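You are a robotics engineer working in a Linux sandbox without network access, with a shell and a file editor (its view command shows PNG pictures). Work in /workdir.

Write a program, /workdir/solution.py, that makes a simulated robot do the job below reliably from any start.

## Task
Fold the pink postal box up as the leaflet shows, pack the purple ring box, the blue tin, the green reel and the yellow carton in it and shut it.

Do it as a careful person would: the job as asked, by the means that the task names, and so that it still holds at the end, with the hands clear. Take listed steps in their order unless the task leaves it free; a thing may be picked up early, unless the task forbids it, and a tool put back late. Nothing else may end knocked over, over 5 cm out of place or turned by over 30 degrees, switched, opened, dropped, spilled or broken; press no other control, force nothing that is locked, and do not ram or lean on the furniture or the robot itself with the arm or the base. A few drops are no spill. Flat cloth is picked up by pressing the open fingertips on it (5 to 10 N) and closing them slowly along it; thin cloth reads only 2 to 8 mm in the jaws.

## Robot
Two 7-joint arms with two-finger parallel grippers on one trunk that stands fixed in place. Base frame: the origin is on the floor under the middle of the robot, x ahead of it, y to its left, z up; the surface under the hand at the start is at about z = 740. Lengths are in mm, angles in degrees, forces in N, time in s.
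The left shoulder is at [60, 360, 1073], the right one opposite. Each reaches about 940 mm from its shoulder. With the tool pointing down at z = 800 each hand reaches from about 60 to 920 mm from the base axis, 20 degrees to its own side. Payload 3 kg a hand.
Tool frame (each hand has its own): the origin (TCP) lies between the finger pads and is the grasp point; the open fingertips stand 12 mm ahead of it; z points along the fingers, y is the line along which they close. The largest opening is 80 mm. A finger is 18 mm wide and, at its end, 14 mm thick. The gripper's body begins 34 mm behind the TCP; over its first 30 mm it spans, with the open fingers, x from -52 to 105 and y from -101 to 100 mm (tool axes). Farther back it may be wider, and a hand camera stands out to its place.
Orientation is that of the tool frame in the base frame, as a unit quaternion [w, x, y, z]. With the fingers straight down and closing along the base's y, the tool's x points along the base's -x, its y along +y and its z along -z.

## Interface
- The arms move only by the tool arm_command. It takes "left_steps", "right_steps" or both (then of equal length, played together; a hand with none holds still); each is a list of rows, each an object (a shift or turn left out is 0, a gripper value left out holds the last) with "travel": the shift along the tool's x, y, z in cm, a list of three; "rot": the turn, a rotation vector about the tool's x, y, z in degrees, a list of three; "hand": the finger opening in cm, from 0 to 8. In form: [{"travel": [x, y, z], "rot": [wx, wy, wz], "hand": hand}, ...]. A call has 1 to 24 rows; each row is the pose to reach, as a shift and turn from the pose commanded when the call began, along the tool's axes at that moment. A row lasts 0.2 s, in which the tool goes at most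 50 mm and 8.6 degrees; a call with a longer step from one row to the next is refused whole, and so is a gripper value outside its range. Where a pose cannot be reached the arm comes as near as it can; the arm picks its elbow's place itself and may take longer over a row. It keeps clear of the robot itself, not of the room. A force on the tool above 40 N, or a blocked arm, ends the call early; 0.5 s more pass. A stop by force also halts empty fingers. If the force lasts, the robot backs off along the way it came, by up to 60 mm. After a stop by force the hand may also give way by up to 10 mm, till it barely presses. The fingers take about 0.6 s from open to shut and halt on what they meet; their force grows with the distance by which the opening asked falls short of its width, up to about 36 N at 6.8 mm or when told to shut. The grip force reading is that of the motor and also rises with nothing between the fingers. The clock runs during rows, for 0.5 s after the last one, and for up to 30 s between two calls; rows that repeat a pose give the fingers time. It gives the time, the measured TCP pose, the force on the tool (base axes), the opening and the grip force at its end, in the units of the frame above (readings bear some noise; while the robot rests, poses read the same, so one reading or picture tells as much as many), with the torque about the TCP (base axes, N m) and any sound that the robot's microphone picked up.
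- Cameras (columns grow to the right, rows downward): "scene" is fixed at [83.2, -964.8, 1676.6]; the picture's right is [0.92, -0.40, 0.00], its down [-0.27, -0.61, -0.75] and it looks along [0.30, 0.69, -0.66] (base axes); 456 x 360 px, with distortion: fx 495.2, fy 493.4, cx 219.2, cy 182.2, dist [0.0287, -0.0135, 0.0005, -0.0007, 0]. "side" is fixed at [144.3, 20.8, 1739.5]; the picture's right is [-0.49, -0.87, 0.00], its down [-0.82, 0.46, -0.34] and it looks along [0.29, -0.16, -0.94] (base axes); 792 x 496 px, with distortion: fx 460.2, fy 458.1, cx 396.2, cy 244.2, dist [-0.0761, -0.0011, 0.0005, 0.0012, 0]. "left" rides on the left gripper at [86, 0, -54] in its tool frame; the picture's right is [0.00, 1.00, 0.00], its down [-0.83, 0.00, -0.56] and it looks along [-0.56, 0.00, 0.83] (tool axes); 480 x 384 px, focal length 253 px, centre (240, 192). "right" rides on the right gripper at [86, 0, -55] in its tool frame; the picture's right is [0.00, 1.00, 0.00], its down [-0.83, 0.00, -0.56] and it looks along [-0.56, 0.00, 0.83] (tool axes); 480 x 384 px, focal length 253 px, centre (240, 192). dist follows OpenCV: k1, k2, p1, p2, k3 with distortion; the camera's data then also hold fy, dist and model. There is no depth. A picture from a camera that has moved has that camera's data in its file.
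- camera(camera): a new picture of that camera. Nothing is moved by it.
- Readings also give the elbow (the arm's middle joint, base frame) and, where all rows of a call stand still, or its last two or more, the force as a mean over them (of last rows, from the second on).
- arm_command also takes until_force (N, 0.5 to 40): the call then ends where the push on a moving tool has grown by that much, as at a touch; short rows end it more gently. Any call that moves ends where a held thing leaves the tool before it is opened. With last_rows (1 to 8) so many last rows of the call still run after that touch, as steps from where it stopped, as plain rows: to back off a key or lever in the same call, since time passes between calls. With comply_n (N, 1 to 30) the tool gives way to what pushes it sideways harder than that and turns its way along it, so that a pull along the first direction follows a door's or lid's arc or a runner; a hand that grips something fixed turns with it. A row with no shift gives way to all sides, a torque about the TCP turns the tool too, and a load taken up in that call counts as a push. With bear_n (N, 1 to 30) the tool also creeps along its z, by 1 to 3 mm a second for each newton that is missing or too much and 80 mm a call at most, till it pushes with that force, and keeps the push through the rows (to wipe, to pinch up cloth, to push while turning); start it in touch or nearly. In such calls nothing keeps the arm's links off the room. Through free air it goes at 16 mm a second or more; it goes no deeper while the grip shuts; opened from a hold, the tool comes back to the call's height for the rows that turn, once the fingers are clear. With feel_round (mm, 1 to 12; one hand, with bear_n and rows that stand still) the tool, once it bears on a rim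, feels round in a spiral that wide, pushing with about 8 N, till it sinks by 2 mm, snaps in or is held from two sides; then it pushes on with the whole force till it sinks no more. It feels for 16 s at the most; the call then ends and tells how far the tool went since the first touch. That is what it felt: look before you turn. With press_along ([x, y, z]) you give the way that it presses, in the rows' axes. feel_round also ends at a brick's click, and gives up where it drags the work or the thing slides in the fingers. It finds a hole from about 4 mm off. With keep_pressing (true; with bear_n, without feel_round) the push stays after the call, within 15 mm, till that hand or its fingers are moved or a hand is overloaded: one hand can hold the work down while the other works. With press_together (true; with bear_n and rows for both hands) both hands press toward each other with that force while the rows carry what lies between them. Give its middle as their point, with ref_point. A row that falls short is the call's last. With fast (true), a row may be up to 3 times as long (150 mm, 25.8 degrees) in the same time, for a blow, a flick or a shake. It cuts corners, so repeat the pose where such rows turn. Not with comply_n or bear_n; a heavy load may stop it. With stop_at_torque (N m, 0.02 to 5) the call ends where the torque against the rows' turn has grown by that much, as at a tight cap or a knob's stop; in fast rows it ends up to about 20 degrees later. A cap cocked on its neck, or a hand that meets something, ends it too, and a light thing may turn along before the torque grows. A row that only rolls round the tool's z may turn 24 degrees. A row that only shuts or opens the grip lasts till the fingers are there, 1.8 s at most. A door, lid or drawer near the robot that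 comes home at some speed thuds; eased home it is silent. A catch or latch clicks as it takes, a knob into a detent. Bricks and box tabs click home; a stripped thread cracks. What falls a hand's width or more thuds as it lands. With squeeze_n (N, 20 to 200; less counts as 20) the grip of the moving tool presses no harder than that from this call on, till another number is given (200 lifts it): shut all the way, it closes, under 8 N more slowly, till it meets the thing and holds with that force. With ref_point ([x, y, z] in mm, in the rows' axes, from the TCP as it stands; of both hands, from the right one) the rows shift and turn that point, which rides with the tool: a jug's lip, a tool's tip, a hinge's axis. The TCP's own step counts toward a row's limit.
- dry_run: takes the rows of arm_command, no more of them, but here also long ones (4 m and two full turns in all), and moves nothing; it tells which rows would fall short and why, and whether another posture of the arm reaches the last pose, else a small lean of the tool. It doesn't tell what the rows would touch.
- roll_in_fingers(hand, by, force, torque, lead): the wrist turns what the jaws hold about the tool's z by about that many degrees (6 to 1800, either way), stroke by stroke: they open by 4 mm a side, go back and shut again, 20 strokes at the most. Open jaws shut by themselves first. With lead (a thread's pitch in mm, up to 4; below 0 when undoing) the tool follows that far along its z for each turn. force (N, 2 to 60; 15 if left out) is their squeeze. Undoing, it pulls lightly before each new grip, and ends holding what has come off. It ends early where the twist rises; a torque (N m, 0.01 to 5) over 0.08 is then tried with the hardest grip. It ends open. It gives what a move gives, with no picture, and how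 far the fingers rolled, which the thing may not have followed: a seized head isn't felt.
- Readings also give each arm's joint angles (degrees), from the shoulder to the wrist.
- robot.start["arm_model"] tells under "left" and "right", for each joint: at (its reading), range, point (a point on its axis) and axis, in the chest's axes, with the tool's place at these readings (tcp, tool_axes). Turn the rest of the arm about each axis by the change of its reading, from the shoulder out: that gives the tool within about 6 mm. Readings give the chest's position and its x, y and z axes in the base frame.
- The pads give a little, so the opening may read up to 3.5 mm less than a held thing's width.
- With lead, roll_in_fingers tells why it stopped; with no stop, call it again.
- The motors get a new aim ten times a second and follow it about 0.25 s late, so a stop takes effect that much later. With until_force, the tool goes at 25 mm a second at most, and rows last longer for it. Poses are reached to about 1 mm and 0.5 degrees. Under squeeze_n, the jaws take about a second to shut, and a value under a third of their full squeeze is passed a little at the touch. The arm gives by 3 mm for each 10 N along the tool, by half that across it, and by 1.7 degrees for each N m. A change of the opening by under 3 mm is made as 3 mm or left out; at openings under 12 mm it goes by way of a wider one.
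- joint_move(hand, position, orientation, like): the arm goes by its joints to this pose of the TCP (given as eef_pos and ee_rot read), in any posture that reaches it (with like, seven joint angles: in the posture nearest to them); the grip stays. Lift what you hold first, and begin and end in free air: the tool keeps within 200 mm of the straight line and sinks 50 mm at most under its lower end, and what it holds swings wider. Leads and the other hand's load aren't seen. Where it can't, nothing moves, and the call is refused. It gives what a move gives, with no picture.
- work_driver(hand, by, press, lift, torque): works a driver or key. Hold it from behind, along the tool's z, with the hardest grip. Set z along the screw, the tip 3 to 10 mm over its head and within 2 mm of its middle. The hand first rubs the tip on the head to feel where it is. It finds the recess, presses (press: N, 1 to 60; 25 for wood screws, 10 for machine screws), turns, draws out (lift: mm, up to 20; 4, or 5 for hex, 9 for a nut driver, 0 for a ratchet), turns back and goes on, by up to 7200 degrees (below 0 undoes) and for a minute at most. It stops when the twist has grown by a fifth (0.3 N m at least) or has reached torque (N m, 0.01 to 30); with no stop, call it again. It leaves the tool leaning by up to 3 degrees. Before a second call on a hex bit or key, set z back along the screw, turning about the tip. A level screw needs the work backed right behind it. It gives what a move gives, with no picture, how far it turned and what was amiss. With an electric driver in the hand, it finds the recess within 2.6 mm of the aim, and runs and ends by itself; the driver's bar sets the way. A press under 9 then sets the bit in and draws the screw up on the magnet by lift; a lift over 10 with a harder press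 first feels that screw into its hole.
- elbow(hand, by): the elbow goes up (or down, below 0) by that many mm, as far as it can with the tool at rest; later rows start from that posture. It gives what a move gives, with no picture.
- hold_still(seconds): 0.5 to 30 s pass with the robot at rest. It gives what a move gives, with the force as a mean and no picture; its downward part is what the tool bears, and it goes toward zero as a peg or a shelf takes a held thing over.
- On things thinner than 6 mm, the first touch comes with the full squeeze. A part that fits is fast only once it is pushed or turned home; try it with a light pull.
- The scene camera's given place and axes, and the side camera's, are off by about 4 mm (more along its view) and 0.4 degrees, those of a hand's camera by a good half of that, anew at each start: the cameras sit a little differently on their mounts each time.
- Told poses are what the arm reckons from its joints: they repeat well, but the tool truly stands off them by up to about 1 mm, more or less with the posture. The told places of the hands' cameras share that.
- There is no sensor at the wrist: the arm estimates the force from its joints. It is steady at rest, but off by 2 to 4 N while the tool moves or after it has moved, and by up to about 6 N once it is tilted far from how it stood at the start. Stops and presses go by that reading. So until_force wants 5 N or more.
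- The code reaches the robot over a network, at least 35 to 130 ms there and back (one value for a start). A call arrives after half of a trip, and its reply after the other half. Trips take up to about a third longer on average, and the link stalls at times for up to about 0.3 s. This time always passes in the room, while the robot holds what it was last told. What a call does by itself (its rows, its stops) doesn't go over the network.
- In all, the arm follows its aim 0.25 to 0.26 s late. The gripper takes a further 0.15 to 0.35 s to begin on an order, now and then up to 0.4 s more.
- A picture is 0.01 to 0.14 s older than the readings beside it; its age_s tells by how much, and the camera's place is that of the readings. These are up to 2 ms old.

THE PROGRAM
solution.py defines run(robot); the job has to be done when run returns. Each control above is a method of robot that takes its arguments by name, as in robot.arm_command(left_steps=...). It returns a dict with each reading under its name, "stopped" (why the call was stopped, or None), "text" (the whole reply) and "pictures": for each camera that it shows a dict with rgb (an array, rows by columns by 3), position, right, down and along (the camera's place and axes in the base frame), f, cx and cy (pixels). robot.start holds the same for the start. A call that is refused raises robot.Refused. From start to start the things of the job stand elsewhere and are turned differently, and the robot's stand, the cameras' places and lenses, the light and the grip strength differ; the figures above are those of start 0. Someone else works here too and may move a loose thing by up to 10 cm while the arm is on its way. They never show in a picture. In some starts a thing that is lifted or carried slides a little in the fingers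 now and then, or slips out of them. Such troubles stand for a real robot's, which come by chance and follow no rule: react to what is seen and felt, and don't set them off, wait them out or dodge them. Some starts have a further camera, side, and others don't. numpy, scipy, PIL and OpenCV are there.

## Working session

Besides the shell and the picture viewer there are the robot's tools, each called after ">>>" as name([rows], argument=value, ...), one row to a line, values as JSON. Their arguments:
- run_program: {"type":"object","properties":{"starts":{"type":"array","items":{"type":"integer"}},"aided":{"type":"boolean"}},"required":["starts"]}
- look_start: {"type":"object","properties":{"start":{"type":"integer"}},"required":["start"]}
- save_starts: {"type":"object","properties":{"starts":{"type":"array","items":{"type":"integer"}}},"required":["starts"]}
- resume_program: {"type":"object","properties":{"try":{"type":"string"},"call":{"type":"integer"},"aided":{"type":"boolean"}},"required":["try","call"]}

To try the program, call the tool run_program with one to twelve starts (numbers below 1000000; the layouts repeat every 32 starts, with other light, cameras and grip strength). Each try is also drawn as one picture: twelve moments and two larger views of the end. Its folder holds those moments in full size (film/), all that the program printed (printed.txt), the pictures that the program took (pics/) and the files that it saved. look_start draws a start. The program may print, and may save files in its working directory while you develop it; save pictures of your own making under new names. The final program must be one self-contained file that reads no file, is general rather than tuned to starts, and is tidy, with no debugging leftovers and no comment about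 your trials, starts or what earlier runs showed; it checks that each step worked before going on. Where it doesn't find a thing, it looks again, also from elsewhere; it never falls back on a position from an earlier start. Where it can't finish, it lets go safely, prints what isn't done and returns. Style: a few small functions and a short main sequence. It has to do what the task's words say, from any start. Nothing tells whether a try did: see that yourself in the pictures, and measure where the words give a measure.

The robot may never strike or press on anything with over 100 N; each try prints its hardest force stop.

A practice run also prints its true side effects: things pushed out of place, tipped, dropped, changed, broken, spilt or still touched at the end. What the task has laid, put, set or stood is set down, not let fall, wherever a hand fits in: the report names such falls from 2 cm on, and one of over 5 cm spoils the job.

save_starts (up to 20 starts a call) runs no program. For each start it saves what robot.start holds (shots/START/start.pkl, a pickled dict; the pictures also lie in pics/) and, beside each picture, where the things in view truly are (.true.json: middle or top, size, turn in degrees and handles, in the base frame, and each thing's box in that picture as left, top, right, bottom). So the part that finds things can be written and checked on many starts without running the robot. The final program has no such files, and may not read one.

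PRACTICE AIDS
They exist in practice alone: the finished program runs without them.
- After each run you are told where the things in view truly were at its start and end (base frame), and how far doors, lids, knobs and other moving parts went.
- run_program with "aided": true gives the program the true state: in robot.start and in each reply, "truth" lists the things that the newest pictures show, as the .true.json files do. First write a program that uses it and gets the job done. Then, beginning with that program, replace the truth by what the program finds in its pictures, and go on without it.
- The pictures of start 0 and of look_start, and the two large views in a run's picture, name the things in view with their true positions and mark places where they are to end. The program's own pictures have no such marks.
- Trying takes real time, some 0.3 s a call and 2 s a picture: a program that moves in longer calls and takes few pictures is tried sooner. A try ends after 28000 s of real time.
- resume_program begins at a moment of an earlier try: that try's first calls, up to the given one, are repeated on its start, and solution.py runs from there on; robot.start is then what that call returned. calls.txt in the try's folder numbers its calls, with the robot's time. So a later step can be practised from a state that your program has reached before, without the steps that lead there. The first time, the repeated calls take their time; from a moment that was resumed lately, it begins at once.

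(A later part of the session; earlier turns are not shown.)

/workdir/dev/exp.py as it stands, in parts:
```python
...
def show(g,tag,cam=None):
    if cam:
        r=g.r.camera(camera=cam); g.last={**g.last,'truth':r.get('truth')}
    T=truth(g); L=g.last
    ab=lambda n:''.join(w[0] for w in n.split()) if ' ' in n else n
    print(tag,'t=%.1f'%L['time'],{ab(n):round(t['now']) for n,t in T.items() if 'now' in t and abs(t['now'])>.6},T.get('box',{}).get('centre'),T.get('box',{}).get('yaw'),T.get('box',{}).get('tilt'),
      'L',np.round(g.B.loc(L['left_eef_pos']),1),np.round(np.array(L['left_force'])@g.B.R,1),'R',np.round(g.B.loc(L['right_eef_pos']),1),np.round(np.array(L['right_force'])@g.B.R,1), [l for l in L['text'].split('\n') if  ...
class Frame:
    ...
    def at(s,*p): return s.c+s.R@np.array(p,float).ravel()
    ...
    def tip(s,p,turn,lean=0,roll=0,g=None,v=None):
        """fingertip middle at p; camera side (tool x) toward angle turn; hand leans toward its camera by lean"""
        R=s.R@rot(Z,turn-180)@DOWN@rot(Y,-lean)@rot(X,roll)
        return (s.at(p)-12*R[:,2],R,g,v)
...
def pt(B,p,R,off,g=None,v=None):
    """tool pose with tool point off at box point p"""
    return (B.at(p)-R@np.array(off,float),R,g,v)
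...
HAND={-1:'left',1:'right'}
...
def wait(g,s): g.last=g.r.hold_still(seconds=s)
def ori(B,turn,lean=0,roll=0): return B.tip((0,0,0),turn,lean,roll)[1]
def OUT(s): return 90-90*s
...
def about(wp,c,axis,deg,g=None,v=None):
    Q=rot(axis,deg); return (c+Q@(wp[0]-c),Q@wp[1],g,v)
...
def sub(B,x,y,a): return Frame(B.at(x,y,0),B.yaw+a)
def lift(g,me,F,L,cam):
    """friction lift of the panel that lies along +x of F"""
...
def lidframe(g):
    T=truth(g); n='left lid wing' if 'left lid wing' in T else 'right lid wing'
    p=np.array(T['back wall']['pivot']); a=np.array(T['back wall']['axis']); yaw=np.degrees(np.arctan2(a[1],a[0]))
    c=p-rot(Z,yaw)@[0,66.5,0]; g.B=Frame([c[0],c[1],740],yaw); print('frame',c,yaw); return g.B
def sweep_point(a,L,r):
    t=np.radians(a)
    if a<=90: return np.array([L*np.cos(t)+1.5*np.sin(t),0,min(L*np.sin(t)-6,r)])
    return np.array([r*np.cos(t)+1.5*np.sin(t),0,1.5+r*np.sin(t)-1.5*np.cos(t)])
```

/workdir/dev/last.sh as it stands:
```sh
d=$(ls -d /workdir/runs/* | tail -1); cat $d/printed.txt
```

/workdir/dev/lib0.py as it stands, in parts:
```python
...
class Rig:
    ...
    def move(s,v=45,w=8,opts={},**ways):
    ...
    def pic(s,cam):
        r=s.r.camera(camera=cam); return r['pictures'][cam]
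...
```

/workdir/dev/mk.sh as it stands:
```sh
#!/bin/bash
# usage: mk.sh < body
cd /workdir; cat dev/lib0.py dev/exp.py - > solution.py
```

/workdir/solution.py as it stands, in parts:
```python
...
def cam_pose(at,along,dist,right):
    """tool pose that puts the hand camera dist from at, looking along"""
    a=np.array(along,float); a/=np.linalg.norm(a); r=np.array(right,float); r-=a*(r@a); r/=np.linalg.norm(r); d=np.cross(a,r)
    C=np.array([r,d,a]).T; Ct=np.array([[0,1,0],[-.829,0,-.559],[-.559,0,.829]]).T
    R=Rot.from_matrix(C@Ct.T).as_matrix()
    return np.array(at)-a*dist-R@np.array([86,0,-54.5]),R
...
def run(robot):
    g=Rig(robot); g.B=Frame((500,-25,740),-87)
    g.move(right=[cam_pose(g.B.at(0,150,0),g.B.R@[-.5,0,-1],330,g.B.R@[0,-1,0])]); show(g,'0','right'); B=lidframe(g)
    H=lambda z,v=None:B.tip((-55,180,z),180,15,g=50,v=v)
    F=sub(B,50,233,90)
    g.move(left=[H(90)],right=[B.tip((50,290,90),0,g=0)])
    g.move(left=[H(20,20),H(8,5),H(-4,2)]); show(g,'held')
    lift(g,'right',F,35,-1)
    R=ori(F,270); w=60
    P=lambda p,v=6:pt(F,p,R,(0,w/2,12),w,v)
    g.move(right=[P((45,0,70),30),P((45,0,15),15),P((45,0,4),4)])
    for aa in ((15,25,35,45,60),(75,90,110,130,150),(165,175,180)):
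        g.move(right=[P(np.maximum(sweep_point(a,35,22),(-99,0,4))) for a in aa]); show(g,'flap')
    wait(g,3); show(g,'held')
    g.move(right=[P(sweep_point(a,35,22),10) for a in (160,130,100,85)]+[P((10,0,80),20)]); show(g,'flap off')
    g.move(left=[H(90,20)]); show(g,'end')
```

View /workdir/pics/m.png

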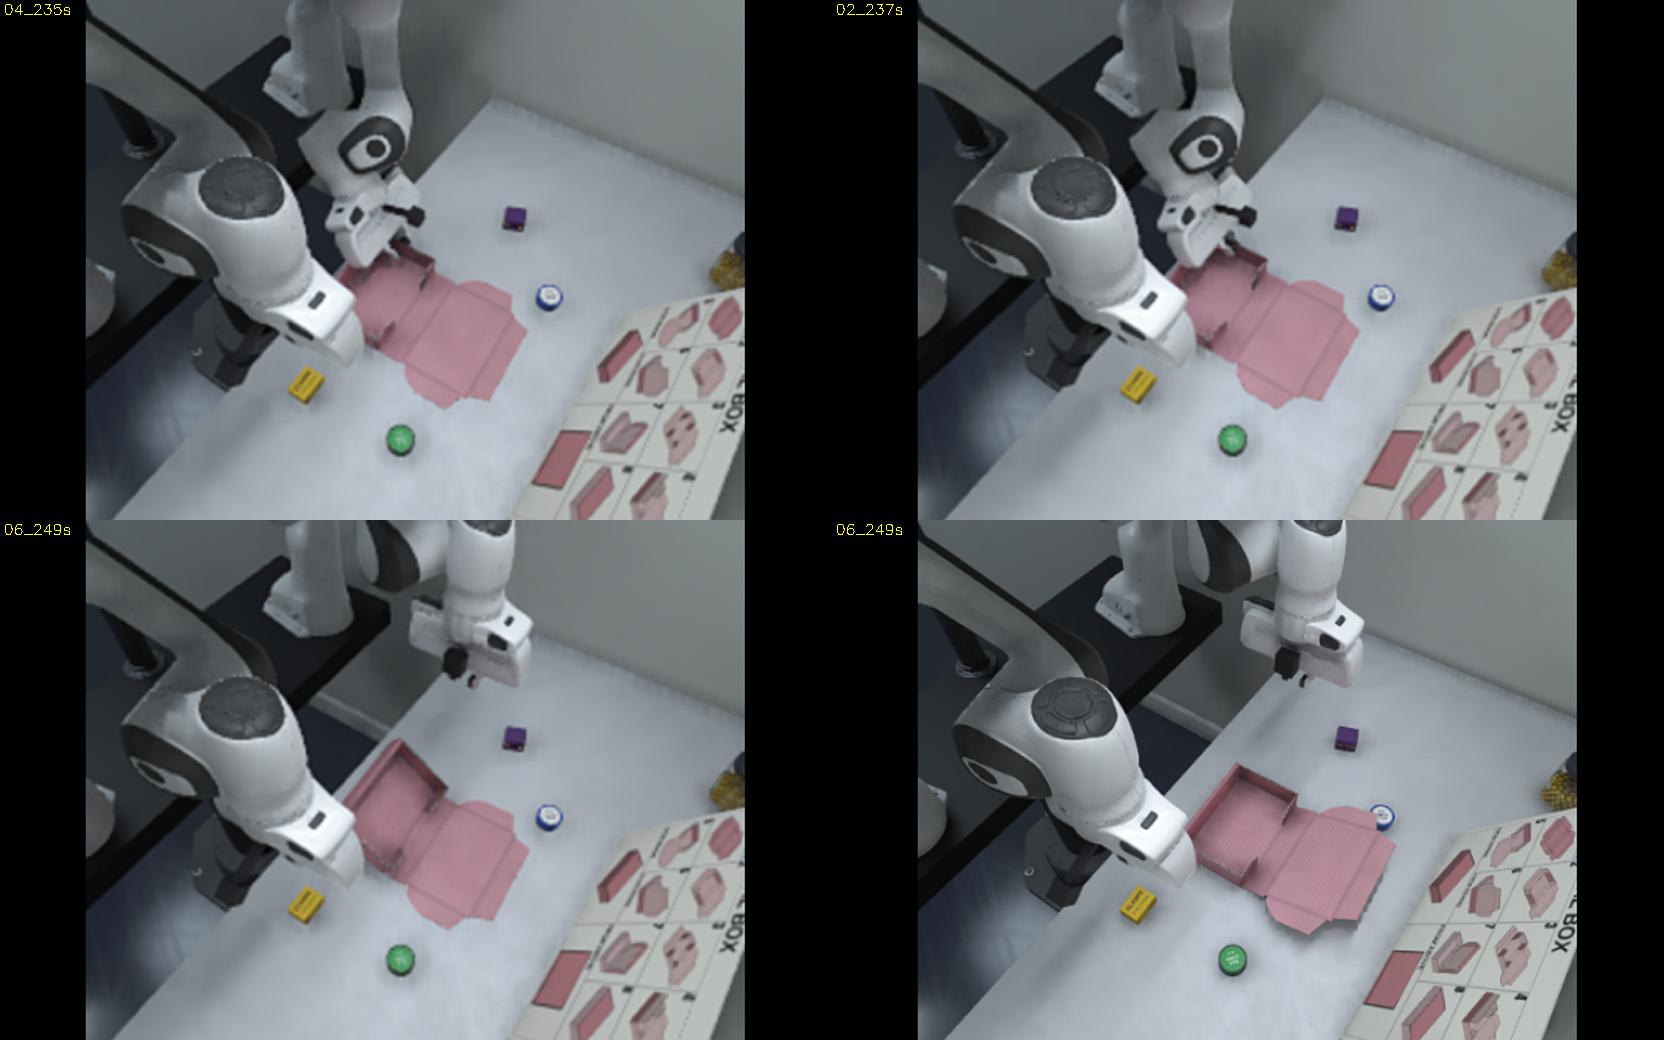

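>>> resume_program(try="028_start22", call=116, aided=true)

```text
start 22: the program ran to its end; ended at 242 s after 3 calls; force stops 0; side effects: postal left side is still touched; picture: runs/030_start22/film.png
truly, at the start (base frame, mm): pink postal box middle [580.0, -26.0, 741.0], turned -88.0 degrees; purple ring box middle [626.0, 265.0, 755.0], turned -69.0 degrees; pink postal box inside top [581.0, -26.0, 743.0], turned -88.0 degrees; blue tin middle [763.0, 136.0, 751.0], turned -147.0 degrees; green reel middle [684.0, -227.0, 750.0], turned -128.0 degrees; yellow carton middle [505.0, -239.0, 751.0], turned 91.0 degrees; pink postal box right front ear middle [494.0, -147.0, 741.0], turned to -0.0 degrees (shut 90.0, open 0.0); pink postal box right side middle [584.0, -144.0, 741.0], turned to 0.0 degrees (shut 90.0, open 0.0); pink postal box left back ear middle [662.0, 96.0, 741.0], turned to 0.0 degrees (shut 90.0, open 0.0); pink postal box left side middle [575.0, 92.0, 741.0], turned to 0.0 degrees (shut 90.0, open 0.0); pink postal box left lid wing middle [749.0, 89.0, 741.0], turned to 0.0 degrees (shut 90.0, open 0.0); pink postal box right back ear middle [672.0, -140.0, 741.0], turned to 0.0 degrees (shut 90.0, open 0.0); pink postal box left front ear middle [485.0, 88.0, 741.0], turned to -0.0 degrees (shut 90.0, open 0.0); pink postal box front wall middle [491.0, -29.0, 741.0], turned to -0.0 degrees (shut 90.0, open 0.0); pink postal box wall top middle [467.0, -30.0, 741.0], turned to -0.0 degrees (shut 90.0, open 0.0); pink postal box inner wall middle [442.0, -31.0, 741.0], turned to 0.0 degrees (shut 90.0, open 0.0)
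truly, at the end (base frame, mm): pink postal box middle [564.0, -23.0, 808.0], turned -87.0 degrees; purple ring box middle [626.0, 265.0, 755.0], turned -69.0 degrees; pink postal box inside top [565.0, -23.0, 806.0], turned -87.0 degrees; blue tin middle [763.0, 136.0, 751.0], turned -147.0 degrees; green reel middle [684.0, -227.0, 750.0], turned -128.0 degrees; yellow carton middle [505.0, -239.0, 751.0], turned 91.0 degrees; pink postal box left side middle [580.0, 74.0, 809.0], turned to 90.6 degrees (shut 90.0, open 0.0); pink postal box left front ear middle [577.0, 47.0, 873.0], turned to 89.6 degrees (shut 90.0, open 0.0); pink postal box left back ear middle [585.0, 50.0, 746.0], turned to 89.3 degrees (shut 90.0, open 0.0); pink postal box inner wall middle [582.0, -22.0, 869.0], turned to 92.7 degrees (shut 90.0, open 0.0); pink postal box wall top middle [602.0, -21.0, 874.0], turned to 86.4 degrees (shut 90.0, open 0.0); pink postal box front wall middle [581.0, -22.0, 876.0], turned to 89.3 degrees (shut 90.0, open 0.0); pink postal box left lid wing middle [670.0, 90.0, 742.0], turned to 0.3 degrees (shut 90.0, open 0.0); pink postal box back wall middle [590.0, -22.0, 741.0], turned to 86.2 degrees (shut 90.0, open 0.0); pink postal box lid middle [673.0, -18.0, 742.0], turned to 0.1 degrees (shut 90.0, open 0.0); pink postal box right back ear middle [593.0, -94.0, 746.0], turned to 89.2 degrees (shut 90.0, open 0.0)
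truly, parts that move: pink postal box right front ear turns from 90 (shut) to 0 (open) degrees: -0 at the start, -0 to 89.5 on the way, 89.5 at the end; pink postal box right side turns from 90 (shut) to 0 (open) degrees: 0 at the start, 0 to 89 on the way, 89 at the end; pink postal box left back ear turns from 90 (shut) to 0 (open) degrees: 0 at the start, 0 to 90 on the way, 89.3 at the end; pink postal box left side turns from 90 (shut) to 0 (open) degrees: 0 at the start, 0 to 90.6 on the way, 90.6 at the end; pink postal box left lid wing turns from 90 (shut) to 0 (open) degrees: 0 at the start, 0 to 0.3 on the way, 0.3 at the end; pink postal box right back ear turns from 90 (shut) to 0 (open) degrees: 0 at the start, 0 to 89.2 on the way, 89.2 at the end; pink postal box left front ear turns from 90 (shut) to 0 (open) degrees: -0 at the start, -0 to 89.6 on the way, 89.6 at the end; pink postal box front wall turns from 90 (shut) to 0 (open) degrees: -0 at the start, -0 to 89.3 on the way, 89.3 at the end
0 t=240.4 {'ls': 91, 'lfe': 90, 'lbe': 89, 'iw': 93, 'wt': 86, 'fw': 89, 'bw': 86, 'rfe': 90} [564.0, -23.0, 808.0] -87.0 86 L [-94.7  90.8  83.9] [-1.4 -1.5  3. ] R [221.5  19.2 232.4] [-1.  -1.2 -2.4] []
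[6.3, -2.8, 7.4, 137.8, 0.6, 45.0, -78.9]
right_elbow: [125.1, -342.0, 1392.9]
left joints allow a turn about the tool's z of: [80.0, -290.0]
chest position: [-0.1, -0.0, 1073.1]
chest axes: [[1.0, 0.0001, 0.0001], [-0.0001, 1.0, 0.0001], [-0.0001, -0.0001, 1.0]]
stops so far: 1, the hardest at 44 N
1 t=241.8 {'ls': 91, 'lfe': 90, 'lbe': 89, 'iw': 93, 'wt': 86, 'fw': 89, 'bw': 86, 'rfe': 90} [564.0, -23.0, 808.0] -87.0 86 L [-94.6  90.8  83.9] [-1.2 -2.1  2.9] R [221.6  19.3 232.4] [-1.1 -1.1 -2.4] []
time: 241.8
left_eef_pos: [585.7, 74.2, 823.9]
left_ee_rot: [0.01, 0.906, 0.018, -0.423]
left_force: [-2.2, 1.1, 2.9]
left_mean force: [-2.04, 1.19, 3.04]
left_wrist_torque: [-0.01, -0.12, 0.45]
left_ 2.7
```

```bash
cd /workdir; dev/mk.sh <<'E'
def run(robot):
    g=Rig(robot); B=g.B=Frame((497,-25,740),-88); show(g,'0','side')
    G=lambda d,w,v=None:(lambda q:(q[0]-d*q[1][:,2],q[1],w,v))(B.tip((-96.5,-5,20),90,-38))
    c=B.at(0,66.5,1.5); ax=B.R@[-1,0,0]
    wait(g,1)
    g.move(left=[about(G(0,0),c,ax,a,v=15) for a in range(80,47,-8)]); show(g,'back')
    g.move(left=[about(G(0,0),c,ax,48,g=24)]*4); show(g,'open')
    g.move(left=[about(G(60,0),c,ax,48,v=15)]); show(g,'up')
    g.move(left=[B.tip((-200,50,200),180)]); show(g,'free','side')
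    for i in range(3): wait(g,2); show(g,'wait')
E
```

```text
(no output)
```

>>> resume_program(try="028_start22", call=116, aided=true)

```text
start 22: the program ran to its end; ended at 259 s after 10 calls; force stops 0; side effects: none; picture: runs/031_start22/film.png
truly, at the start (base frame, mm): pink postal box middle [580.0, -26.0, 741.0], turned -88.0 degrees; purple ring box middle [626.0, 265.0, 755.0], turned -69.0 degrees; pink postal box inside top [581.0, -26.0, 743.0], turned -88.0 degrees; blue tin middle [763.0, 136.0, 751.0], turned -147.0 degrees; green reel middle [684.0, -227.0, 750.0], turned -128.0 degrees; yellow carton middle [505.0, -239.0, 751.0], turned 91.0 degrees; pink postal box right front ear middle [494.0, -147.0, 741.0], turned to -0.0 degrees (shut 90.0, open 0.0); pink postal box right side middle [584.0, -144.0, 741.0], turned to 0.0 degrees (shut 90.0, open 0.0); pink postal box left back ear middle [662.0, 96.0, 741.0], turned to 0.0 degrees (shut 90.0, open 0.0); pink postal box left side middle [575.0, 92.0, 741.0], turned to 0.0 degrees (shut 90.0, open 0.0); pink postal box left lid wing middle [749.0, 89.0, 741.0], turned to 0.0 degrees (shut 90.0, open 0.0); pink postal box right back ear middle [672.0, -140.0, 741.0], turned to 0.0 degrees (shut 90.0, open 0.0); pink postal box left front ear middle [485.0, 88.0, 741.0], turned to -0.0 degrees (shut 90.0, open 0.0); pink postal box front wall middle [491.0, -29.0, 741.0], turned to -0.0 degrees (shut 90.0, open 0.0); pink postal box wall top middle [467.0, -30.0, 741.0], turned to -0.0 degrees (shut 90.0, open 0.0); pink postal box inner wall middle [442.0, -31.0, 741.0], turned to 0.0 degrees (shut 90.0, open 0.0)
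truly, at the end (base frame, mm): pink postal box middle [515.0, -25.0, 782.0], turned -87.0 degrees; purple ring box middle [626.0, 265.0, 755.0], turned -69.0 degrees; pink postal box inside top [517.0, -25.0, 782.0], turned -87.0 degrees; blue tin middle [763.0, 136.0, 751.0], turned -147.0 degrees; green reel middle [684.0, -227.0, 750.0], turned -128.0 degrees; yellow carton middle [505.0, -239.0, 751.0], turned 91.0 degrees; pink postal box left side middle [524.0, 71.0, 799.0], turned to 90.9 degrees (shut 90.0, open 0.0); pink postal box right side middle [533.0, -122.0, 799.0], turned to 89.0 degrees (shut 90.0, open 0.0); pink postal box wall top middle [491.0, -26.0, 855.0], turned to 86.4 degrees (shut 90.0, open 0.0); pink postal box left back ear middle [575.0, 49.0, 760.0], turned to 89.1 degrees (shut 90.0, open 0.0); pink postal box front wall middle [476.0, -27.0, 840.0], turned to 89.3 degrees (shut 90.0, open 0.0); pink postal box inner wall middle [482.0, -27.0, 837.0], turned to 92.7 degrees (shut 90.0, open 0.0); pink postal box left lid wing middle [670.0, 89.0, 742.0], turned to 0.3 degrees (shut 90.0, open 0.0); pink postal box right back ear middle [582.0, -95.0, 760.0], turned to 88.2 degrees (shut 90.0, open 0.0); pink postal box back wall middle [589.0, -22.0, 742.0], turned to 37.8 degrees (shut 90.0, open 0.0); pink postal box right lid wing middle [680.0, -126.0, 742.0], turned to 0.2 degrees (shut 90.0, open 0.0)
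truly, parts that move: pink postal box right front ear turns from 90 (shut) to 0 (open) degrees: -0 at the start, -0 to -0 on the way, -0 at the end; pink postal box right side turns from 90 (shut) to 0 (open) degrees: 0 at the start, 0 to 89 on the way, 89 at the end; pink postal box left back ear turns from 90 (shut) to 0 (open) degrees: 0 at the start, 0 to 89.3 on the way, 89.1 at the end; pink postal box left side turns from 90 (shut) to 0 (open) degrees: 0 at the start, 0 to 90.9 on the way, 90.9 at the end; pink postal box left lid wing turns from 90 (shut) to 0 (open) degrees: 0 at the start, 0 to 0.3 on the way, 0.3 at the end; pink postal box right back ear turns from 90 (shut) to 0 (open) degrees: 0 at the start, 0 to 89.2 on the way, 88.2 at the end; pink postal box left front ear turns from 90 (shut) to 0 (open) degrees: -0 at the start, -0 to -0 on the way, -0 at the end; pink postal box front wall turns from 90 (shut) to 0 (open) degrees: -0 at the start, -0 to 89.3 on the way, 89.3 at the end
0 t=240.4 {'ls': 91, 'lbe': 89, 'iw': 93, 'wt': 86, 'fw': 89, 'bw': 86, 'rbe': 89, 'rs': 89} [564.0, -23.0, 808.0] -87.0 86 L [-96.1  92.1  83.9] [-1.4 -1.6  3. ] R [221.2  26.1 232.4] [-0.9 -1.2 -2.4] []
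back t=244.1 {'ls': 91, 'lbe': 89, 'iw': 93, 'wt': 86, 'fw': 89, 'bw': 46, 'rbe': 88, 'rs': 89} [522.0, -25.0, 790.0] -87.0 46 L [-95.5  34.3  79.2] [2.3 0.7 4.1] R [221.2  26.2 232.4] [-0.7 -0.3 -1.1] []
open t=246.3 {'ls': 91, 'lbe': 89, 'iw': 93, 'wt': 86, 'fw': 89, 'bw': 38, 'rbe': 88, 'rs': 89} [515.0, -25.0, 782.0] -87.0 38 L [-95.5  34.4  79.3] [ 1.3 -0.1 -1.3] R [221.2  26.2 232.4] [-0.7 -0.4 -1.2] []
up t=247.8 {'ls': 91, 'wt': 86, 'iw': 93, 'fw': 89, 'lbe': 89, 'bw': 38, 'rbe': 88, 'rs': 89} [515.0, -25.0, 782.0] -87.0 38 L [-97.2  43.3 135.4] [ 1.8 -1.8 -1.6] R [221.2  26.2 232.3] [-1.   0.3 -1.1] []
free t=250.8 {'ls': 91, 'rs': 89, 'wt': 86, 'lbe': 89, 'fw': 89, 'iw': 93, 'rbe': 88, 'bw': 38} [515.0, -25.0, 782.0] -87.0 38 L [-199.3   49.4  209.5] [ 0.3 -1.7  0. ] R [221.4  26.5 232.3] [-0.5  0.  -1.7] []
wait t=253.6 {'ls': 91, 'rs': 89, 'wt': 86, 'lbe': 89, 'fw': 89, 'iw': 93, 'rbe': 88, 'bw': 38} [515.0, -25.0, 782.0] -87.0 38 L [-199.3   49.2  209.4] [ 0.8 -2.1  0.3] R [221.2  26.2 232.4] [-1.1  0.  -2.1] []
wait t=256.2 {'ls': 91, 'rs': 89, 'wt': 86, 'lbe': 89, 'fw': 89, 'iw': 93, 'rbe': 88, 'bw': 38} [515.0, -25.0, 782.0] -87.0 38 L [-199.3   49.2  209.4] [ 0.9 -2.1  0.3] R [221.2  26.2 232.4] [-1.1 -0.1 -2. ] []
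wait t=258.9 {'ls': 91, 'rs': 89, 'wt': 86, 'lbe': 89, 'fw': 89, 'iw': 93, 'rbe': 88, 'bw': 38} [515.0, -25.0, 782.0] -87.0 38 L [-199.3   49.2  209.4] [ 0.6 -2.3  0.3] R [221.2  26.2 232.4] [-0.9  0.  -2. ] []
```

```bash
cd /workdir; dev/mk.sh <<'E'
def run(robot):
    g=Rig(robot); g.B=Frame((500,-25,740),-87)
    g.move(right=[cam_pose(g.B.at(0,150,0),g.B.R@[-.5,0,-1],330,g.B.R@[0,-1,0])]); show(g,'0','right'); B=lidframe(g)
    if B.c[0]>520: return
    H=lambda z,v=None:B.tip((-55,180,z),180,15,g=50,v=v)
    F=sub(B,50,233,90)
    g.move(left=[H(90)],right=[B.tip((50,290,90),0,g=0)])
    g.move(left=[H(20,20),H(8,5),H(-4,2)]); show(g,'held')
    lift(g,'right',F,35,-1)
    R=ori(F,270); w=60
    P=lambda p,v=6:pt(F,p,R,(0,w/2,12),w,v)
    g.move(right=[P((45,0,70),30),P((45,0,15),15),P((45,0,4),4)])
    for aa in ((15,25,35,45,60),(75,90,110,130,150),(165,175,180)):
        g.move(right=[P(np.maximum(sweep_point(a,35,22),(-99,0,4))) for a in aa]); show(g,'flap')
    wait(g,3); show(g,'held')
    g.move(right=[P(sweep_point(a,35,22),10) for a in (160,130,100,85)]+[P((10,0,80),20)]); show(g,'flap off')
    g.move(left=[H(90,20)]); show(g,'end')
E
sed -i "s/for n,t in T.items() if 'now' in t and abs(t\['now'\])>.6}/for n,t in T.items() if 'now' in t and abs(t['now'])>.6 and (n in getattr(g,'only',[n]))}/" dev/exp.py; sed -i "s/    g=Rig(robot); g.B=Frame((500,-25,740),-87)/    g=Rig(robot); g.B=Frame((500,-25,740),-87); g.only=['back wall','lid','lid flap','left lid wing','right lid wing']/; s/for n,t in T.items() if 'now' in t and abs(t\['now'\])>.6}/for n,t in T.items() if 'now' in t and abs(t['now'])>.6 and (n in getattr(g,'only',[n]))}/" solution.py; tail -2 runs/031_start22/calls.txt
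```

```text
125 256.2 s hold_still
126 258.9 s hold_still
```

>>> resume_program(try="031_start22", call=123, aided=true)

```text
start 22: the program ran to its end; ended at 286 s after 15 calls; force stops 0; side effects: none; picture: runs/032_start22/film.png
truly, at the start (base frame, mm): pink postal box middle [580.0, -26.0, 741.0], turned -88.0 degrees; purple ring box middle [626.0, 265.0, 755.0], turned -69.0 degrees; pink postal box inside top [581.0, -26.0, 743.0], turned -88.0 degrees; blue tin middle [763.0, 136.0, 751.0], turned -147.0 degrees; green reel middle [684.0, -227.0, 750.0], turned -128.0 degrees; yellow carton middle [505.0, -239.0, 751.0], turned 91.0 degrees; pink postal box right front ear middle [494.0, -147.0, 741.0], turned to -0.0 degrees (shut 90.0, open 0.0); pink postal box right side middle [584.0, -144.0, 741.0], turned to 0.0 degrees (shut 90.0, open 0.0); pink postal box left back ear middle [662.0, 96.0, 741.0], turned to 0.0 degrees (shut 90.0, open 0.0); pink postal box left side middle [575.0, 92.0, 741.0], turned to 0.0 degrees (shut 90.0, open 0.0); pink postal box left lid wing middle [749.0, 89.0, 741.0], turned to 0.0 degrees (shut 90.0, open 0.0); pink postal box right back ear middle [672.0, -140.0, 741.0], turned to 0.0 degrees (shut 90.0, open 0.0); pink postal box left front ear middle [485.0, 88.0, 741.0], turned to -0.0 degrees (shut 90.0, open 0.0); pink postal box front wall middle [491.0, -29.0, 741.0], turned to -0.0 degrees (shut 90.0, open 0.0); pink postal box wall top middle [467.0, -30.0, 741.0], turned to -0.0 degrees (shut 90.0, open 0.0); pink postal box inner wall middle [442.0, -31.0, 741.0], turned to 0.0 degrees (shut 90.0, open 0.0)
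truly, at the end (base frame, mm): pink postal box middle [514.0, -24.0, 782.0], turned -88.0 degrees; purple ring box middle [626.0, 265.0, 755.0], turned -69.0 degrees; pink postal box inside top [516.0, -24.0, 782.0], turned -88.0 degrees; blue tin middle [763.0, 136.0, 751.0], turned -147.0 degrees; green reel middle [684.0, -227.0, 750.0], turned -128.0 degrees; yellow carton middle [505.0, -239.0, 751.0], turned 91.0 degrees; pink postal box lid flap middle [749.0, -17.0, 745.0], turned to 10.8 degrees (shut 90.0, open 0.0); pink postal box left lid wing middle [671.0, 89.0, 742.0], turned to 0.3 degrees (shut 90.0, open 0.0); pink postal box lid middle [671.0, -19.0, 742.0], turned to -0.0 degrees (shut 90.0, open 0.0); pink postal box left back ear middle [575.0, 50.0, 760.0], turned to 89.1 degrees (shut 90.0, open 0.0); pink postal box back wall middle [588.0, -22.0, 742.0], turned to 37.7 degrees (shut 90.0, open 0.0); pink postal box right lid wing middle [677.0, -127.0, 742.0], turned to 0.2 degrees (shut 90.0, open 0.0); pink postal box left side middle [524.0, 73.0, 799.0], turned to 90.8 degrees (shut 90.0, open 0.0); pink postal box right back ear middle [580.0, -94.0, 760.0], turned to 88.2 degrees (shut 90.0, open 0.0); leaflet middle [976.0, -27.0, 873.0], turned -92.0 degrees; pink postal box wall top middle [490.0, -24.0, 855.0], turned to 86.4 degrees (shut 90.0, open 0.0)
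truly, parts that move: pink postal box right front ear turns from 90 (shut) to 0 (open) degrees: -0 at the start, -0 to -0 on the way, -0 at the end; pink postal box right side turns from 90 (shut) to 0 (open) degrees: 0 at the start, 0 to 89 on the way, 88.9 at the end; pink postal box left back ear turns from 90 (shut) to 0 (open) degrees: 0 at the start, 0 to 89.3 on the way, 89.1 at the end; pink postal box left side turns from 90 (shut) to 0 (open) degrees: 0 at the start, 0 to 90.9 on the way, 90.8 at the end; pink postal box left lid wing turns from 90 (shut) to 0 (open) degrees: 0 at the start, 0 to 0.3 on the way, 0.3 at the end; pink postal box right back ear turns from 90 (shut) to 0 (open) degrees: 0 at the start, 0 to 89.2 on the way, 88.2 at the end; pink postal box left front ear turns from 90 (shut) to 0 (open) degrees: -0 at the start, -0 to -0 on the way, -0 at the end; pink postal box front wall turns from 90 (shut) to 0 (open) degrees: -0 at the start, -0 to 89.3 on the way, 89.3 at the end
0 t=252.6 {'bw': 38} [515.0, -25.0, 782.0] -87.0 38 L [-198.8   49.2  209.7] [ 1.2 -0.3  0.2] R [ 69.  150.6 230.3] [ 0.4 -1.   0.4] []
frame [501.55313625 -25.65787455 741.        ] -87.70938995736148
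held t=258.4 {'bw': 38} [515.0, -25.0, 782.0] -87.0 38 L [-58.  178.3  16.9] [-2.8 -8.5 18.7] R [ 50.7 290.7 102.3] [-0.2 -0.1 -0.8] []
lifted t=266.7 {'lf': 38, 'bw': 38} [514.0, -24.0, 782.0] -89.0 38 L [-56.9 177.8  16.9] [-0.8 -9.1 18.5] R [ 53.  265.7  38.3] [ 0.9  7.8 -1.8] []
off t=268.7 {'lf': 14, 'bw': 38} [514.0, -24.0, 782.0] -88.0 38 L [-56.9 177.9  16.9] [-0.5 -8.6 18.3] R [ 50.6 291.9  82.7] [-1.1 -0.4 -0.2] []
NOTE ['right hand out of reach, approached as far as the arm can: row 2 (row 2: the arm is stretched; short by 14.0 mm and 0.0 degrees)']
flap t=274.1 {'lf': 11, 'bw': 38} [514.0, -24.0, 782.0] -88.0 38 L [-56.9 178.   16.9] [-0.6 -7.9 18. ] R [ 49.7 281.1  34.7] [-1.2 -0.5 -2.9] []
flap t=276.8 {'lf': 11, 'bw': 38} [514.0, -24.0, 782.0] -88.0 38 L [-56.9 178.   16.9] [-0.2 -8.2 18. ] R [ 49.8 244.7  26.4] [ 0.2 -0.4  0.1] []
flap t=278.0 {'lf': 11, 'bw': 38} [514.0, -24.0, 782.0] -88.0 38 L [-56.9 178.   16.9] [-0.6 -8.  18.2] R [ 49.8 240.6  16.5] [ 0.2 -1.  -1.7] []
held t=281.6 {'lf': 11, 'bw': 38} [514.0, -24.0, 782.0] -88.0 38 L [-56.8 178.1  16.9] [-0.4 -8.1 18.2] R [ 49.8 240.7  16.6] [ 0.3 -1.2 -1.6] []
flap off t=284.1 {'lf': 11, 'bw': 38} [514.0, -24.0, 782.0] -88.0 38 L [-56.8 178.1  16.9] [-0.  -7.5 17.4] R [ 50.  272.8  91.8] [-1.  -1.5 -1.4] []
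end t=285.7 {'lf': 11, 'bw': 38} [514.0, -24.0, 782.0] -88.0 38 L [-58.6 178.7 101.8] [ 0.9 -1.5 -0.8] R [ 49.9 273.2  91.5] [-0.1 -2.2 -1. ] []
```

```bash
cd /workdir; cat >> dev/exp.py <<'E'
LID=['back wall','lid','lid flap','left lid wing','right lid wing']
def do_flap(g,B):
    H=lambda z,v=None:B.tip((-55,180,z),180,15,g=50,v=v)
    F=sub(B,50,233,90)
    g.move(left=[H(90)],right=[B.tip((50,290,90),0,g=0)])
    g.move(left=[H(20,20),H(8,5),H(-4,2)]); show(g,'held')
    lift(g,'right',F,35,-1)
    R=ori(F,270); w=60
    P=lambda p,v=6:pt(F,p,R,(0,-w/2,12),w,v)
    g.move(right=[P((45,0,70),30),P((45,0,15),15),P((45,0,4),4)])
    for aa in ((15,25,35,45,60),(75,90,110,130,150),(165,175,180)):
        g.move(right=[P(np.maximum(sweep_point(a,35,22),(-99,0,4))) for a in aa]); show(g,'flap')
    wait(g,3); show(g,'held')
    g.move(right=[P(sweep_point(a,35,22),10) for a in (160,130,100,85)]+[P((10,0,80),20)]); show(g,'flap off')
    g.move(left=[H(90,20)]); show(g,'end')
def do_wings(g,B,top=180,y=183):
    for s in(1,-1):
        H=lambda z,v=None:B.tip((-s*40,y,z),OUT(-s),5,g=40,v=v)
        F=sub(B,s*92,y,OUT(s)); me,other=HAND[s],HAND[-s]
        g.move(**{other:[H(90)],me:[F.tip((57,0,90),90*s,g=0)]})
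        g.move(**{other:[H(20,20),H(8,5),H(-4,2)]}); show(g,'held')
        lift(g,me,F,36,s); g.move(**{other:[H(90,20)]})
    Fs={s:sub(B,s*92,y,OUT(s)) for s in(1,-1)}
    P=lambda s,p,lean=0,v=6:pt(Fs[s],p,ori(Fs[s],0,lean),(-9,0,12),0,v)
    both=lambda f:g.move(**{HAND[s]:f(s) for s in(1,-1)})
    both(lambda s:[P(s,(46,0,90),v=40),P(s,(46,0,15),v=20),P(s,(46,0,1.5),v=4)])
    for aa in ((15,25,35,45,60),(75,90,110,130,150),(165,175,top)):
        both(lambda s:[P(s,np.maximum(sweep_point(a,36,24),(-99,0,1.5)),np.interp(a,(90,150),(0,10))) for a in aa]); show(g,'wings')
    wait(g,3); show(g,'held')
    both(lambda s:[P(s,sweep_point(a,36,24),5,10) for a in (160,130,100,85)]+[P(s,(10,0,90),0,20)]); show(g,'off')
E
dev/mk.sh <<'E'
def run(robot):
    g=Rig(robot); g.B=Frame((500,-25,740),-87); g.only=LID
    g.move(right=[cam_pose(g.B.at(0,150,0),g.B.R@[-.5,0,-1],330,g.B.R@[0,-1,0])]); show(g,'0','right'); B=lidframe(g)
    if B.c[0]>520: return
    do_flap(g,B); do_wings(g,B); g.pic('scene')
E
```

```text
(no output)
```

>>> resume_program(try="031_start22", call=123, aided=true)

```text
start 22: the program ran to its end; ended at 339 s after 36 calls; force stops 0; side effects: none; picture: runs/033_start22/film.png
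truly, at the start (base frame, mm): pink postal box middle [580.0, -26.0, 741.0], turned -88.0 degrees; purple ring box middle [626.0, 265.0, 755.0], turned -69.0 degrees; pink postal box inside top [581.0, -26.0, 743.0], turned -88.0 degrees; blue tin middle [763.0, 136.0, 751.0], turned -147.0 degrees; green reel middle [684.0, -227.0, 750.0], turned -128.0 degrees; yellow carton middle [505.0, -239.0, 751.0], turned 91.0 degrees; pink postal box right front ear middle [494.0, -147.0, 741.0], turned to -0.0 degrees (shut 90.0, open 0.0); pink postal box right side middle [584.0, -144.0, 741.0], turned to 0.0 degrees (shut 90.0, open 0.0); pink postal box left back ear middle [662.0, 96.0, 741.0], turned to 0.0 degrees (shut 90.0, open 0.0); pink postal box left side middle [575.0, 92.0, 741.0], turned to 0.0 degrees (shut 90.0, open 0.0); pink postal box left lid wing middle [749.0, 89.0, 741.0], turned to 0.0 degrees (shut 90.0, open 0.0); pink postal box right back ear middle [672.0, -140.0, 741.0], turned to 0.0 degrees (shut 90.0, open 0.0); pink postal box left front ear middle [485.0, 88.0, 741.0], turned to -0.0 degrees (shut 90.0, open 0.0); pink postal box front wall middle [491.0, -29.0, 741.0], turned to -0.0 degrees (shut 90.0, open 0.0); pink postal box wall top middle [467.0, -30.0, 741.0], turned to -0.0 degrees (shut 90.0, open 0.0); pink postal box inner wall middle [442.0, -31.0, 741.0], turned to 0.0 degrees (shut 90.0, open 0.0)
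truly, at the end (base frame, mm): pink postal box middle [514.0, -24.0, 782.0], turned -88.0 degrees; purple ring box middle [626.0, 265.0, 755.0], turned -69.0 degrees; pink postal box inside top [516.0, -24.0, 782.0], turned -88.0 degrees; blue tin middle [763.0, 136.0, 751.0], turned -147.0 degrees; green reel middle [684.0, -227.0, 750.0], turned -128.0 degrees; yellow carton middle [505.0, -239.0, 751.0], turned 91.0 degrees; pink postal box left lid wing middle [670.0, 90.0, 745.0], turned to 13.7 degrees (shut 90.0, open 0.0); pink postal box right lid wing middle [678.0, -125.0, 746.0], turned to 14.8 degrees (shut 90.0, open 0.0); pink postal box left back ear middle [574.0, 50.0, 760.0], turned to 89.1 degrees (shut 90.0, open 0.0); pink postal box right back ear middle [581.0, -94.0, 760.0], turned to 88.2 degrees (shut 90.0, open 0.0); pink postal box lid middle [671.0, -18.0, 742.0], turned to -0.0 degrees (shut 90.0, open 0.0); pink postal box lid flap middle [749.0, -15.0, 746.0], turned to 14.6 degrees (shut 90.0, open 0.0); pink postal box left side middle [523.0, 73.0, 799.0], turned to 90.8 degrees (shut 90.0, open 0.0); pink postal box right side middle [531.0, -120.0, 799.0], turned to 88.9 degrees (shut 90.0, open 0.0); pink postal box back wall middle [588.0, -21.0, 741.0], turned to 37.3 degrees (shut 90.0, open 0.0); pink postal box wall top middle [490.0, -25.0, 855.0], turned to 86.4 degrees (shut 90.0, open 0.0)
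truly, parts that move: pink postal box right front ear turns from 90 (shut) to 0 (open) degrees: -0 at the start, -0 to -0 on the way, -0 at the end; pink postal box right side turns from 90 (shut) to 0 (open) degrees: 0 at the start, 0 to 89 on the way, 88.9 at the end; pink postal box left back ear turns from 90 (shut) to 0 (open) degrees: 0 at the start, 0 to 89.1 on the way, 89.1 at the end; pink postal box left side turns from 90 (shut) to 0 (open) degrees: 0 at the start, 0 to 90.9 on the way, 90.8 at the end; pink postal box left lid wing turns from 90 (shut) to 0 (open) degrees: 0 at the start, 0 to 37.6 on the way, 13.7 at the end; pink postal box right back ear turns from 90 (shut) to 0 (open) degrees: 0 at the start, 0 to 88.2 on the way, 88.2 at the end; pink postal box left front ear turns from 90 (shut) to 0 (open) degrees: -0 at the start, -0 to -0 on the way, -0 at the end; pink postal box front wall turns from 90 (shut) to 0 (open) degrees: -0 at the start, -0 to 89.3 on the way, 89.3 at the end
-24.0, 782.0] -88.0 38 L [-57.2 179.2  16.9] [-0.2 -9.3 20.2] R [ 50.9 185.9  26.3] [-0.6 -0.2 -1.4] []
flap t=276.5 {'lf': 15, 'bw': 38} [514.0, -24.0, 782.0] -88.0 38 L [-57.2 179.2  16.9] [-0.2 -9.3 20.3] R [ 51.  181.7  16.2] [-0.1 -0.4 -0.9] []
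held t=280.1 {'lf': 15, 'bw': 38} [514.0, -24.0, 782.0] -88.0 38 L [-57.2 179.2  16.9] [-0.2 -9.  20.2] R [ 51.1 181.6  16.2] [-0.  -0.5 -0.9] []
flap off t=282.7 {'lf': 15, 'bw': 38} [514.0, -24.0, 782.0] -88.0 38 L [-57.2 179.3  16.9] [-0.2 -8.9 20.1] R [ 50.4 213.3  92.2] [ 0.2 -1.2 -1.5] []
end t=284.3 {'lf': 15, 'bw': 38} [514.0, -24.0, 782.0] -88.0 38 L [-58.5 179.2 100.8] [ 2.6 -0.8  0.6] R [ 50.5 213.9  91.5] [ 0.1 -1.5 -0.9] []
held t=291.0 {'lf': 15, 'bw': 38} [514.0, -24.0, 782.0] -88.0 38 L [-40.8 182.2  15.8] [-2.2 -5.4 16. ] R [149.7 183.7 102.2] [-1.3 -0.7 -0.6] []
lifted t=299.4 {'rlw': 39, 'lf': 15, 'bw': 38} [514.0, -23.0, 782.0] -88.0 38 L [-41.3 182.6  15.7] [-4.8 -7.6 16.8] R [127.5 184.2  38.4] [ 6.9 -0.4 -0.4] []
off t=301.2 {'lf': 15, 'rlw': 15, 'bw': 38} [515.0, -23.0, 782.0] -88.0 38 L [-41.3 182.6  15.7] [-4.9 -7.  16.4] R [151.8 183.9  82.8] [-0.4 -0.4 -2.4] []
held t=309.1 {'rlw': 15, 'lf': 15, 'bw': 38} [514.0, -23.0, 782.0] -88.0 38 L [-149.2  182.4  102.3] [ 1.8 -0.3 -0.6] R [ 41.8 185.1  15.6] [ 3.  -6.2 13.3] []
lifted t=317.6 {'llw': 38, 'rlw': 15, 'lf': 15, 'bw': 38} [515.0, -24.0, 782.0] -88.0 38 L [-127.8  182.3   37.3] [-8.3 -2.3  1.4] R [ 42.7 185.4  15.5] [ 3.9 -5.2 13. ] []
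off t=319.4 {'rlw': 15, 'lf': 15, 'llw': 14, 'bw': 38} [515.0, -24.0, 782.0] -88.0 38 L [-150.4  181.8   82.7] [ 1.5 -1.3  1. ] R [ 42.7 185.4  15.5] [ 5.2 -6.4 14.2] []
wings t=328.4 {'llw': 14, 'rlw': 15, 'lf': 15, 'bw': 37} [514.0, -24.0, 782.0] -88.0 37 L [-120.6  182.1   35.5] [ 0.3 -0.6 -1. ] R [120.8 184.3  36.2] [ 1.1 -1.5 -1. ] []
wings t=331.0 {'rlw': 15, 'llw': 14, 'lf': 15, 'bw': 37} [514.0, -24.0, 782.0] -88.0 37 L [-83.6 182.   25.2] [1.1 0.1 0.3] R [ 83.7 184.3  24.5] [-1.  -0.6 -0.7] []
wings t=332.4 {'rlw': 15, 'llw': 14, 'lf': 15, 'bw': 37} [514.0, -24.0, 782.0] -88.0 37 L [-79.7 182.   16.6] [-2.7 -3.   7.1] R [ 80.7 184.9  16.5] [ 1.5 -3.6  5.7] []
held t=336.1 {'rlw': 15, 'llw': 14, 'lf': 15, 'bw': 37} [514.0, -24.0, 782.0] -88.0 37 L [-79.6 182.   16.6] [-2.9 -3.   7.1] R [ 80.7 185.   16.5] [ 1.4 -3.6  5.4] []
off t=338.9 {'llw': 14, 'rlw': 15, 'lf': 15, 'bw': 37} [514.0, -24.0, 782.0] -88.0 37 L [-111.2  182.3  102.2] [ 1.4 -2.   0.3] R [112.3 183.7 102.3] [ 0.1 -0.  -3. ] []
```

```bash
cd /workdir; bash dev/last.sh | cut -c1-230 | head -22
```

```text
0 t=252.6 {'bw': 38} [515.0, -25.0, 782.0] -87.0 38 L [-198.8   49.2  209.8] [ 1.1 -0.8  1.2] R [ 68.8 150.6 230.6] [-0.5 -1.   0.1] []
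frame [501.55313625 -25.65787455 741.        ] -87.70938995736148
held t=257.6 {'bw': 38} [515.0, -25.0, 782.0] -87.0 38 L [-58.2 179.2  16.9] [ -2.1 -10.3  20.5] R [ 50.5 290.4 102.8] [-0.5 -0.6 -1.2] []
lifted t=265.9 {'lf': 39, 'bw': 38} [514.0, -24.0, 782.0] -88.0 38 L [-57.3 179.   16.8] [ -0.5 -10.   20.6] R [ 53.  265.6  38.7] [ 2.2  7.  -1.1] []
off t=267.9 {'lf': 15, 'bw': 38} [514.0, -24.0, 782.0] -88.0 38 L [-57.3 179.   16.9] [-0.5 -9.6 20.3] R [ 51.1 291.8  83.3] [ 0.2 -0.6 -2.2] []
flap t=272.6 {'lf': 15, 'bw': 38} [514.0, -24.0, 782.0] -88.0 38 L [-57.2 179.1  16.9] [-0.2 -8.9 19.7] R [ 50.5 222.7  34. ] [-0.9 -1.4 -1.6] []
flap t=275.2 {'lf': 15, 'bw': 38} [514.0, -24.0, 782.0] -88.0 38 L [-57.2 179.2  16.9] [-0.2 -9.3 20.2] R [ 50.9 185.9  26.3] [-0.6 -0.2 -1.4] []
flap t=276.5 {'lf': 15, 'bw': 38} [514.0, -24.0, 782.0] -88.0 38 L [-57.2 179.2  16.9] [-0.2 -9.3 20.3] R [ 51.  181.7  16.2] [-0.1 -0.4 -0.9] []
held t=280.1 {'lf': 15, 'bw': 38} [514.0, -24.0, 782.0] -88.0 38 L [-57.2 179.2  16.9] [-0.2 -9.  20.2] R [ 51.1 181.6  16.2] [-0.  -0.5 -0.9] []
flap off t=282.7 {'lf': 15, 'bw': 38} [514.0, -24.0, 782.0] -88.0 38 L [-57.2 179.3  16.9] [-0.2 -8.9 20.1] R [ 50.4 213.3  92.2] [ 0.2 -1.2 -1.5] []
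end t=284.3 {'lf': 15, 'bw': 38} [514.0, -24.0, 782.0] -88.0 38 L [-58.5 179.2 100.8] [ 2.6 -0.8  0.6] R [ 50.5 213.9  91.5] [ 0.1 -1.5 -0.9] []
held t=291.0 {'lf': 15, 'bw': 38} [514.0, -24.0, 782.0] -88.0 38 L [-40.8 182.2  15.8] [-2.2 -5.4 16. ] R [149.7 183.7 102.2] [-1.3 -0.7 -0.6] []
lifted t=299.4 {'rlw': 39, 'lf': 15, 'bw': 38} [514.0, -23.0, 782.0] -88.0 38 L [-41.3 182.6  15.7] [-4.8 -7.6 16.8] R [127.5 184.2  38.4] [ 6.9 -0.4 -0.4] []
off t=301.2 {'lf': 15, 'rlw': 15, 'bw': 38} [515.0, -23.0, 782.0] -88.0 38 L [-41.3 182.6  15.7] [-4.9 -7.  16.4] R [151.8 183.9  82.8] [-0.4 -0.4 -2.4] []
held t=309.1 {'rlw': 15, 'lf': 15, 'bw': 38} [514.0, -23.0, 782.0] -88.0 38 L [-149.2  182.4  102.3] [ 1.8 -0.3 -0.6] R [ 41.8 185.1  15.6] [ 3.  -6.2 13.3] []
lifted t=317.6 {'llw': 38, 'rlw': 15, 'lf': 15, 'bw': 38} [515.0, -24.0, 782.0] -88.0 38 L [-127.8  182.3   37.3] [-8.3 -2.3  1.4] R [ 42.7 185.4  15.5] [ 3.9 -5.2 13. ] []
off t=319.4 {'rlw': 15, 'lf': 15, 'llw': 14, 'bw': 38} [515.0, -24.0, 782.0] -88.0 38 L [-150.4  181.8   82.7] [ 1.5 -1.3  1. ] R [ 42.7 185.4  15.5] [ 5.2 -6.4 14.2] []
wings t=328.4 {'llw': 14, 'rlw': 15, 'lf': 15, 'bw': 37} [514.0, -24.0, 782.0] -88.0 37 L [-120.6  182.1   35.5] [ 0.3 -0.6 -1. ] R [120.8 184.3  36.2] [ 1.1 -1.5 -1. ] []
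wings t=331.0 {'rlw': 15, 'llw': 14, 'lf': 15, 'bw': 37} [514.0, -24.0, 782.0] -88.0 37 L [-83.6 182.   25.2] [1.1 0.1 0.3] R [ 83.7 184.3  24.5] [-1.  -0.6 -0.7] []
wings t=332.4 {'rlw': 15, 'llw': 14, 'lf': 15, 'bw': 37} [514.0, -24.0, 782.0] -88.0 37 L [-79.7 182.   16.6] [-2.7 -3.   7.1] R [ 80.7 184.9  16.5] [ 1.5 -3.6  5.7] []
held t=336.1 {'rlw': 15, 'llw': 14, 'lf': 15, 'bw': 37} [514.0, -24.0, 782.0] -88.0 37 L [-79.6 182.   16.6] [-2.9 -3.   7.1] R [ 80.7 185.   16.5] [ 1.4 -3.6  5.4] []
off t=338.9 {'llw': 14, 'rlw': 15, 'lf': 15, 'bw': 37} [514.0, -24.0, 782.0] -88.0 37 L [-111.2  182.3  102.2] [ 1.4 -2.   0.3] R [112.3 183.7 102.3] [ 0.1 -0.  -3. ] []
```

```bash
cd /workdir; python - <<'E'
s=open('dev/exp.py').read()
s=s.replace("if a<=90: return np.array([L*np.cos(t)+1.5*np.sin(t),0,min(L*np.sin(t)-6,r)])","if a<=90: return np.array([(L-4)*np.cos(t)+1.5*np.sin(t),0,min(L*np.sin(t)-8,r)])")
s=s.replace("def do_flap(g,B):","def do_flap(g,B,first=True):").replace("    lift(g,'right',F,35,-1)\n    R=ori","    if first: lift(g,'right',F,35,-1)\n    R=ori")
s=s.replace("def do_wings(g,B,top=180,y=183):\n    for s in(1,-1):","def do_wings(g,B,top=180,y=183,first=True):\n    for s in((1,-1) if first else ()):")
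s=s.replace("((15,25,35,45,60),(75,90,110,130,150),(165,175","((15,),(25,35),(45,60),(75,90,110,130,150),(165,175")
open('dev/exp.py','w').write(s)
E
dev/mk.sh <<'E'
def run(robot):
    g=Rig(robot); B=g.B=Frame((501.5,-25,740),-87.7); g.only=LID; show(g,'0','right')
    do_flap(g,B,False); do_wings(g,B,first=False); g.pic('scene')
E
tail -2 runs/033_start22/calls.txt
```

```text
158 338.9 s arm_command
159 339.0 s camera
```

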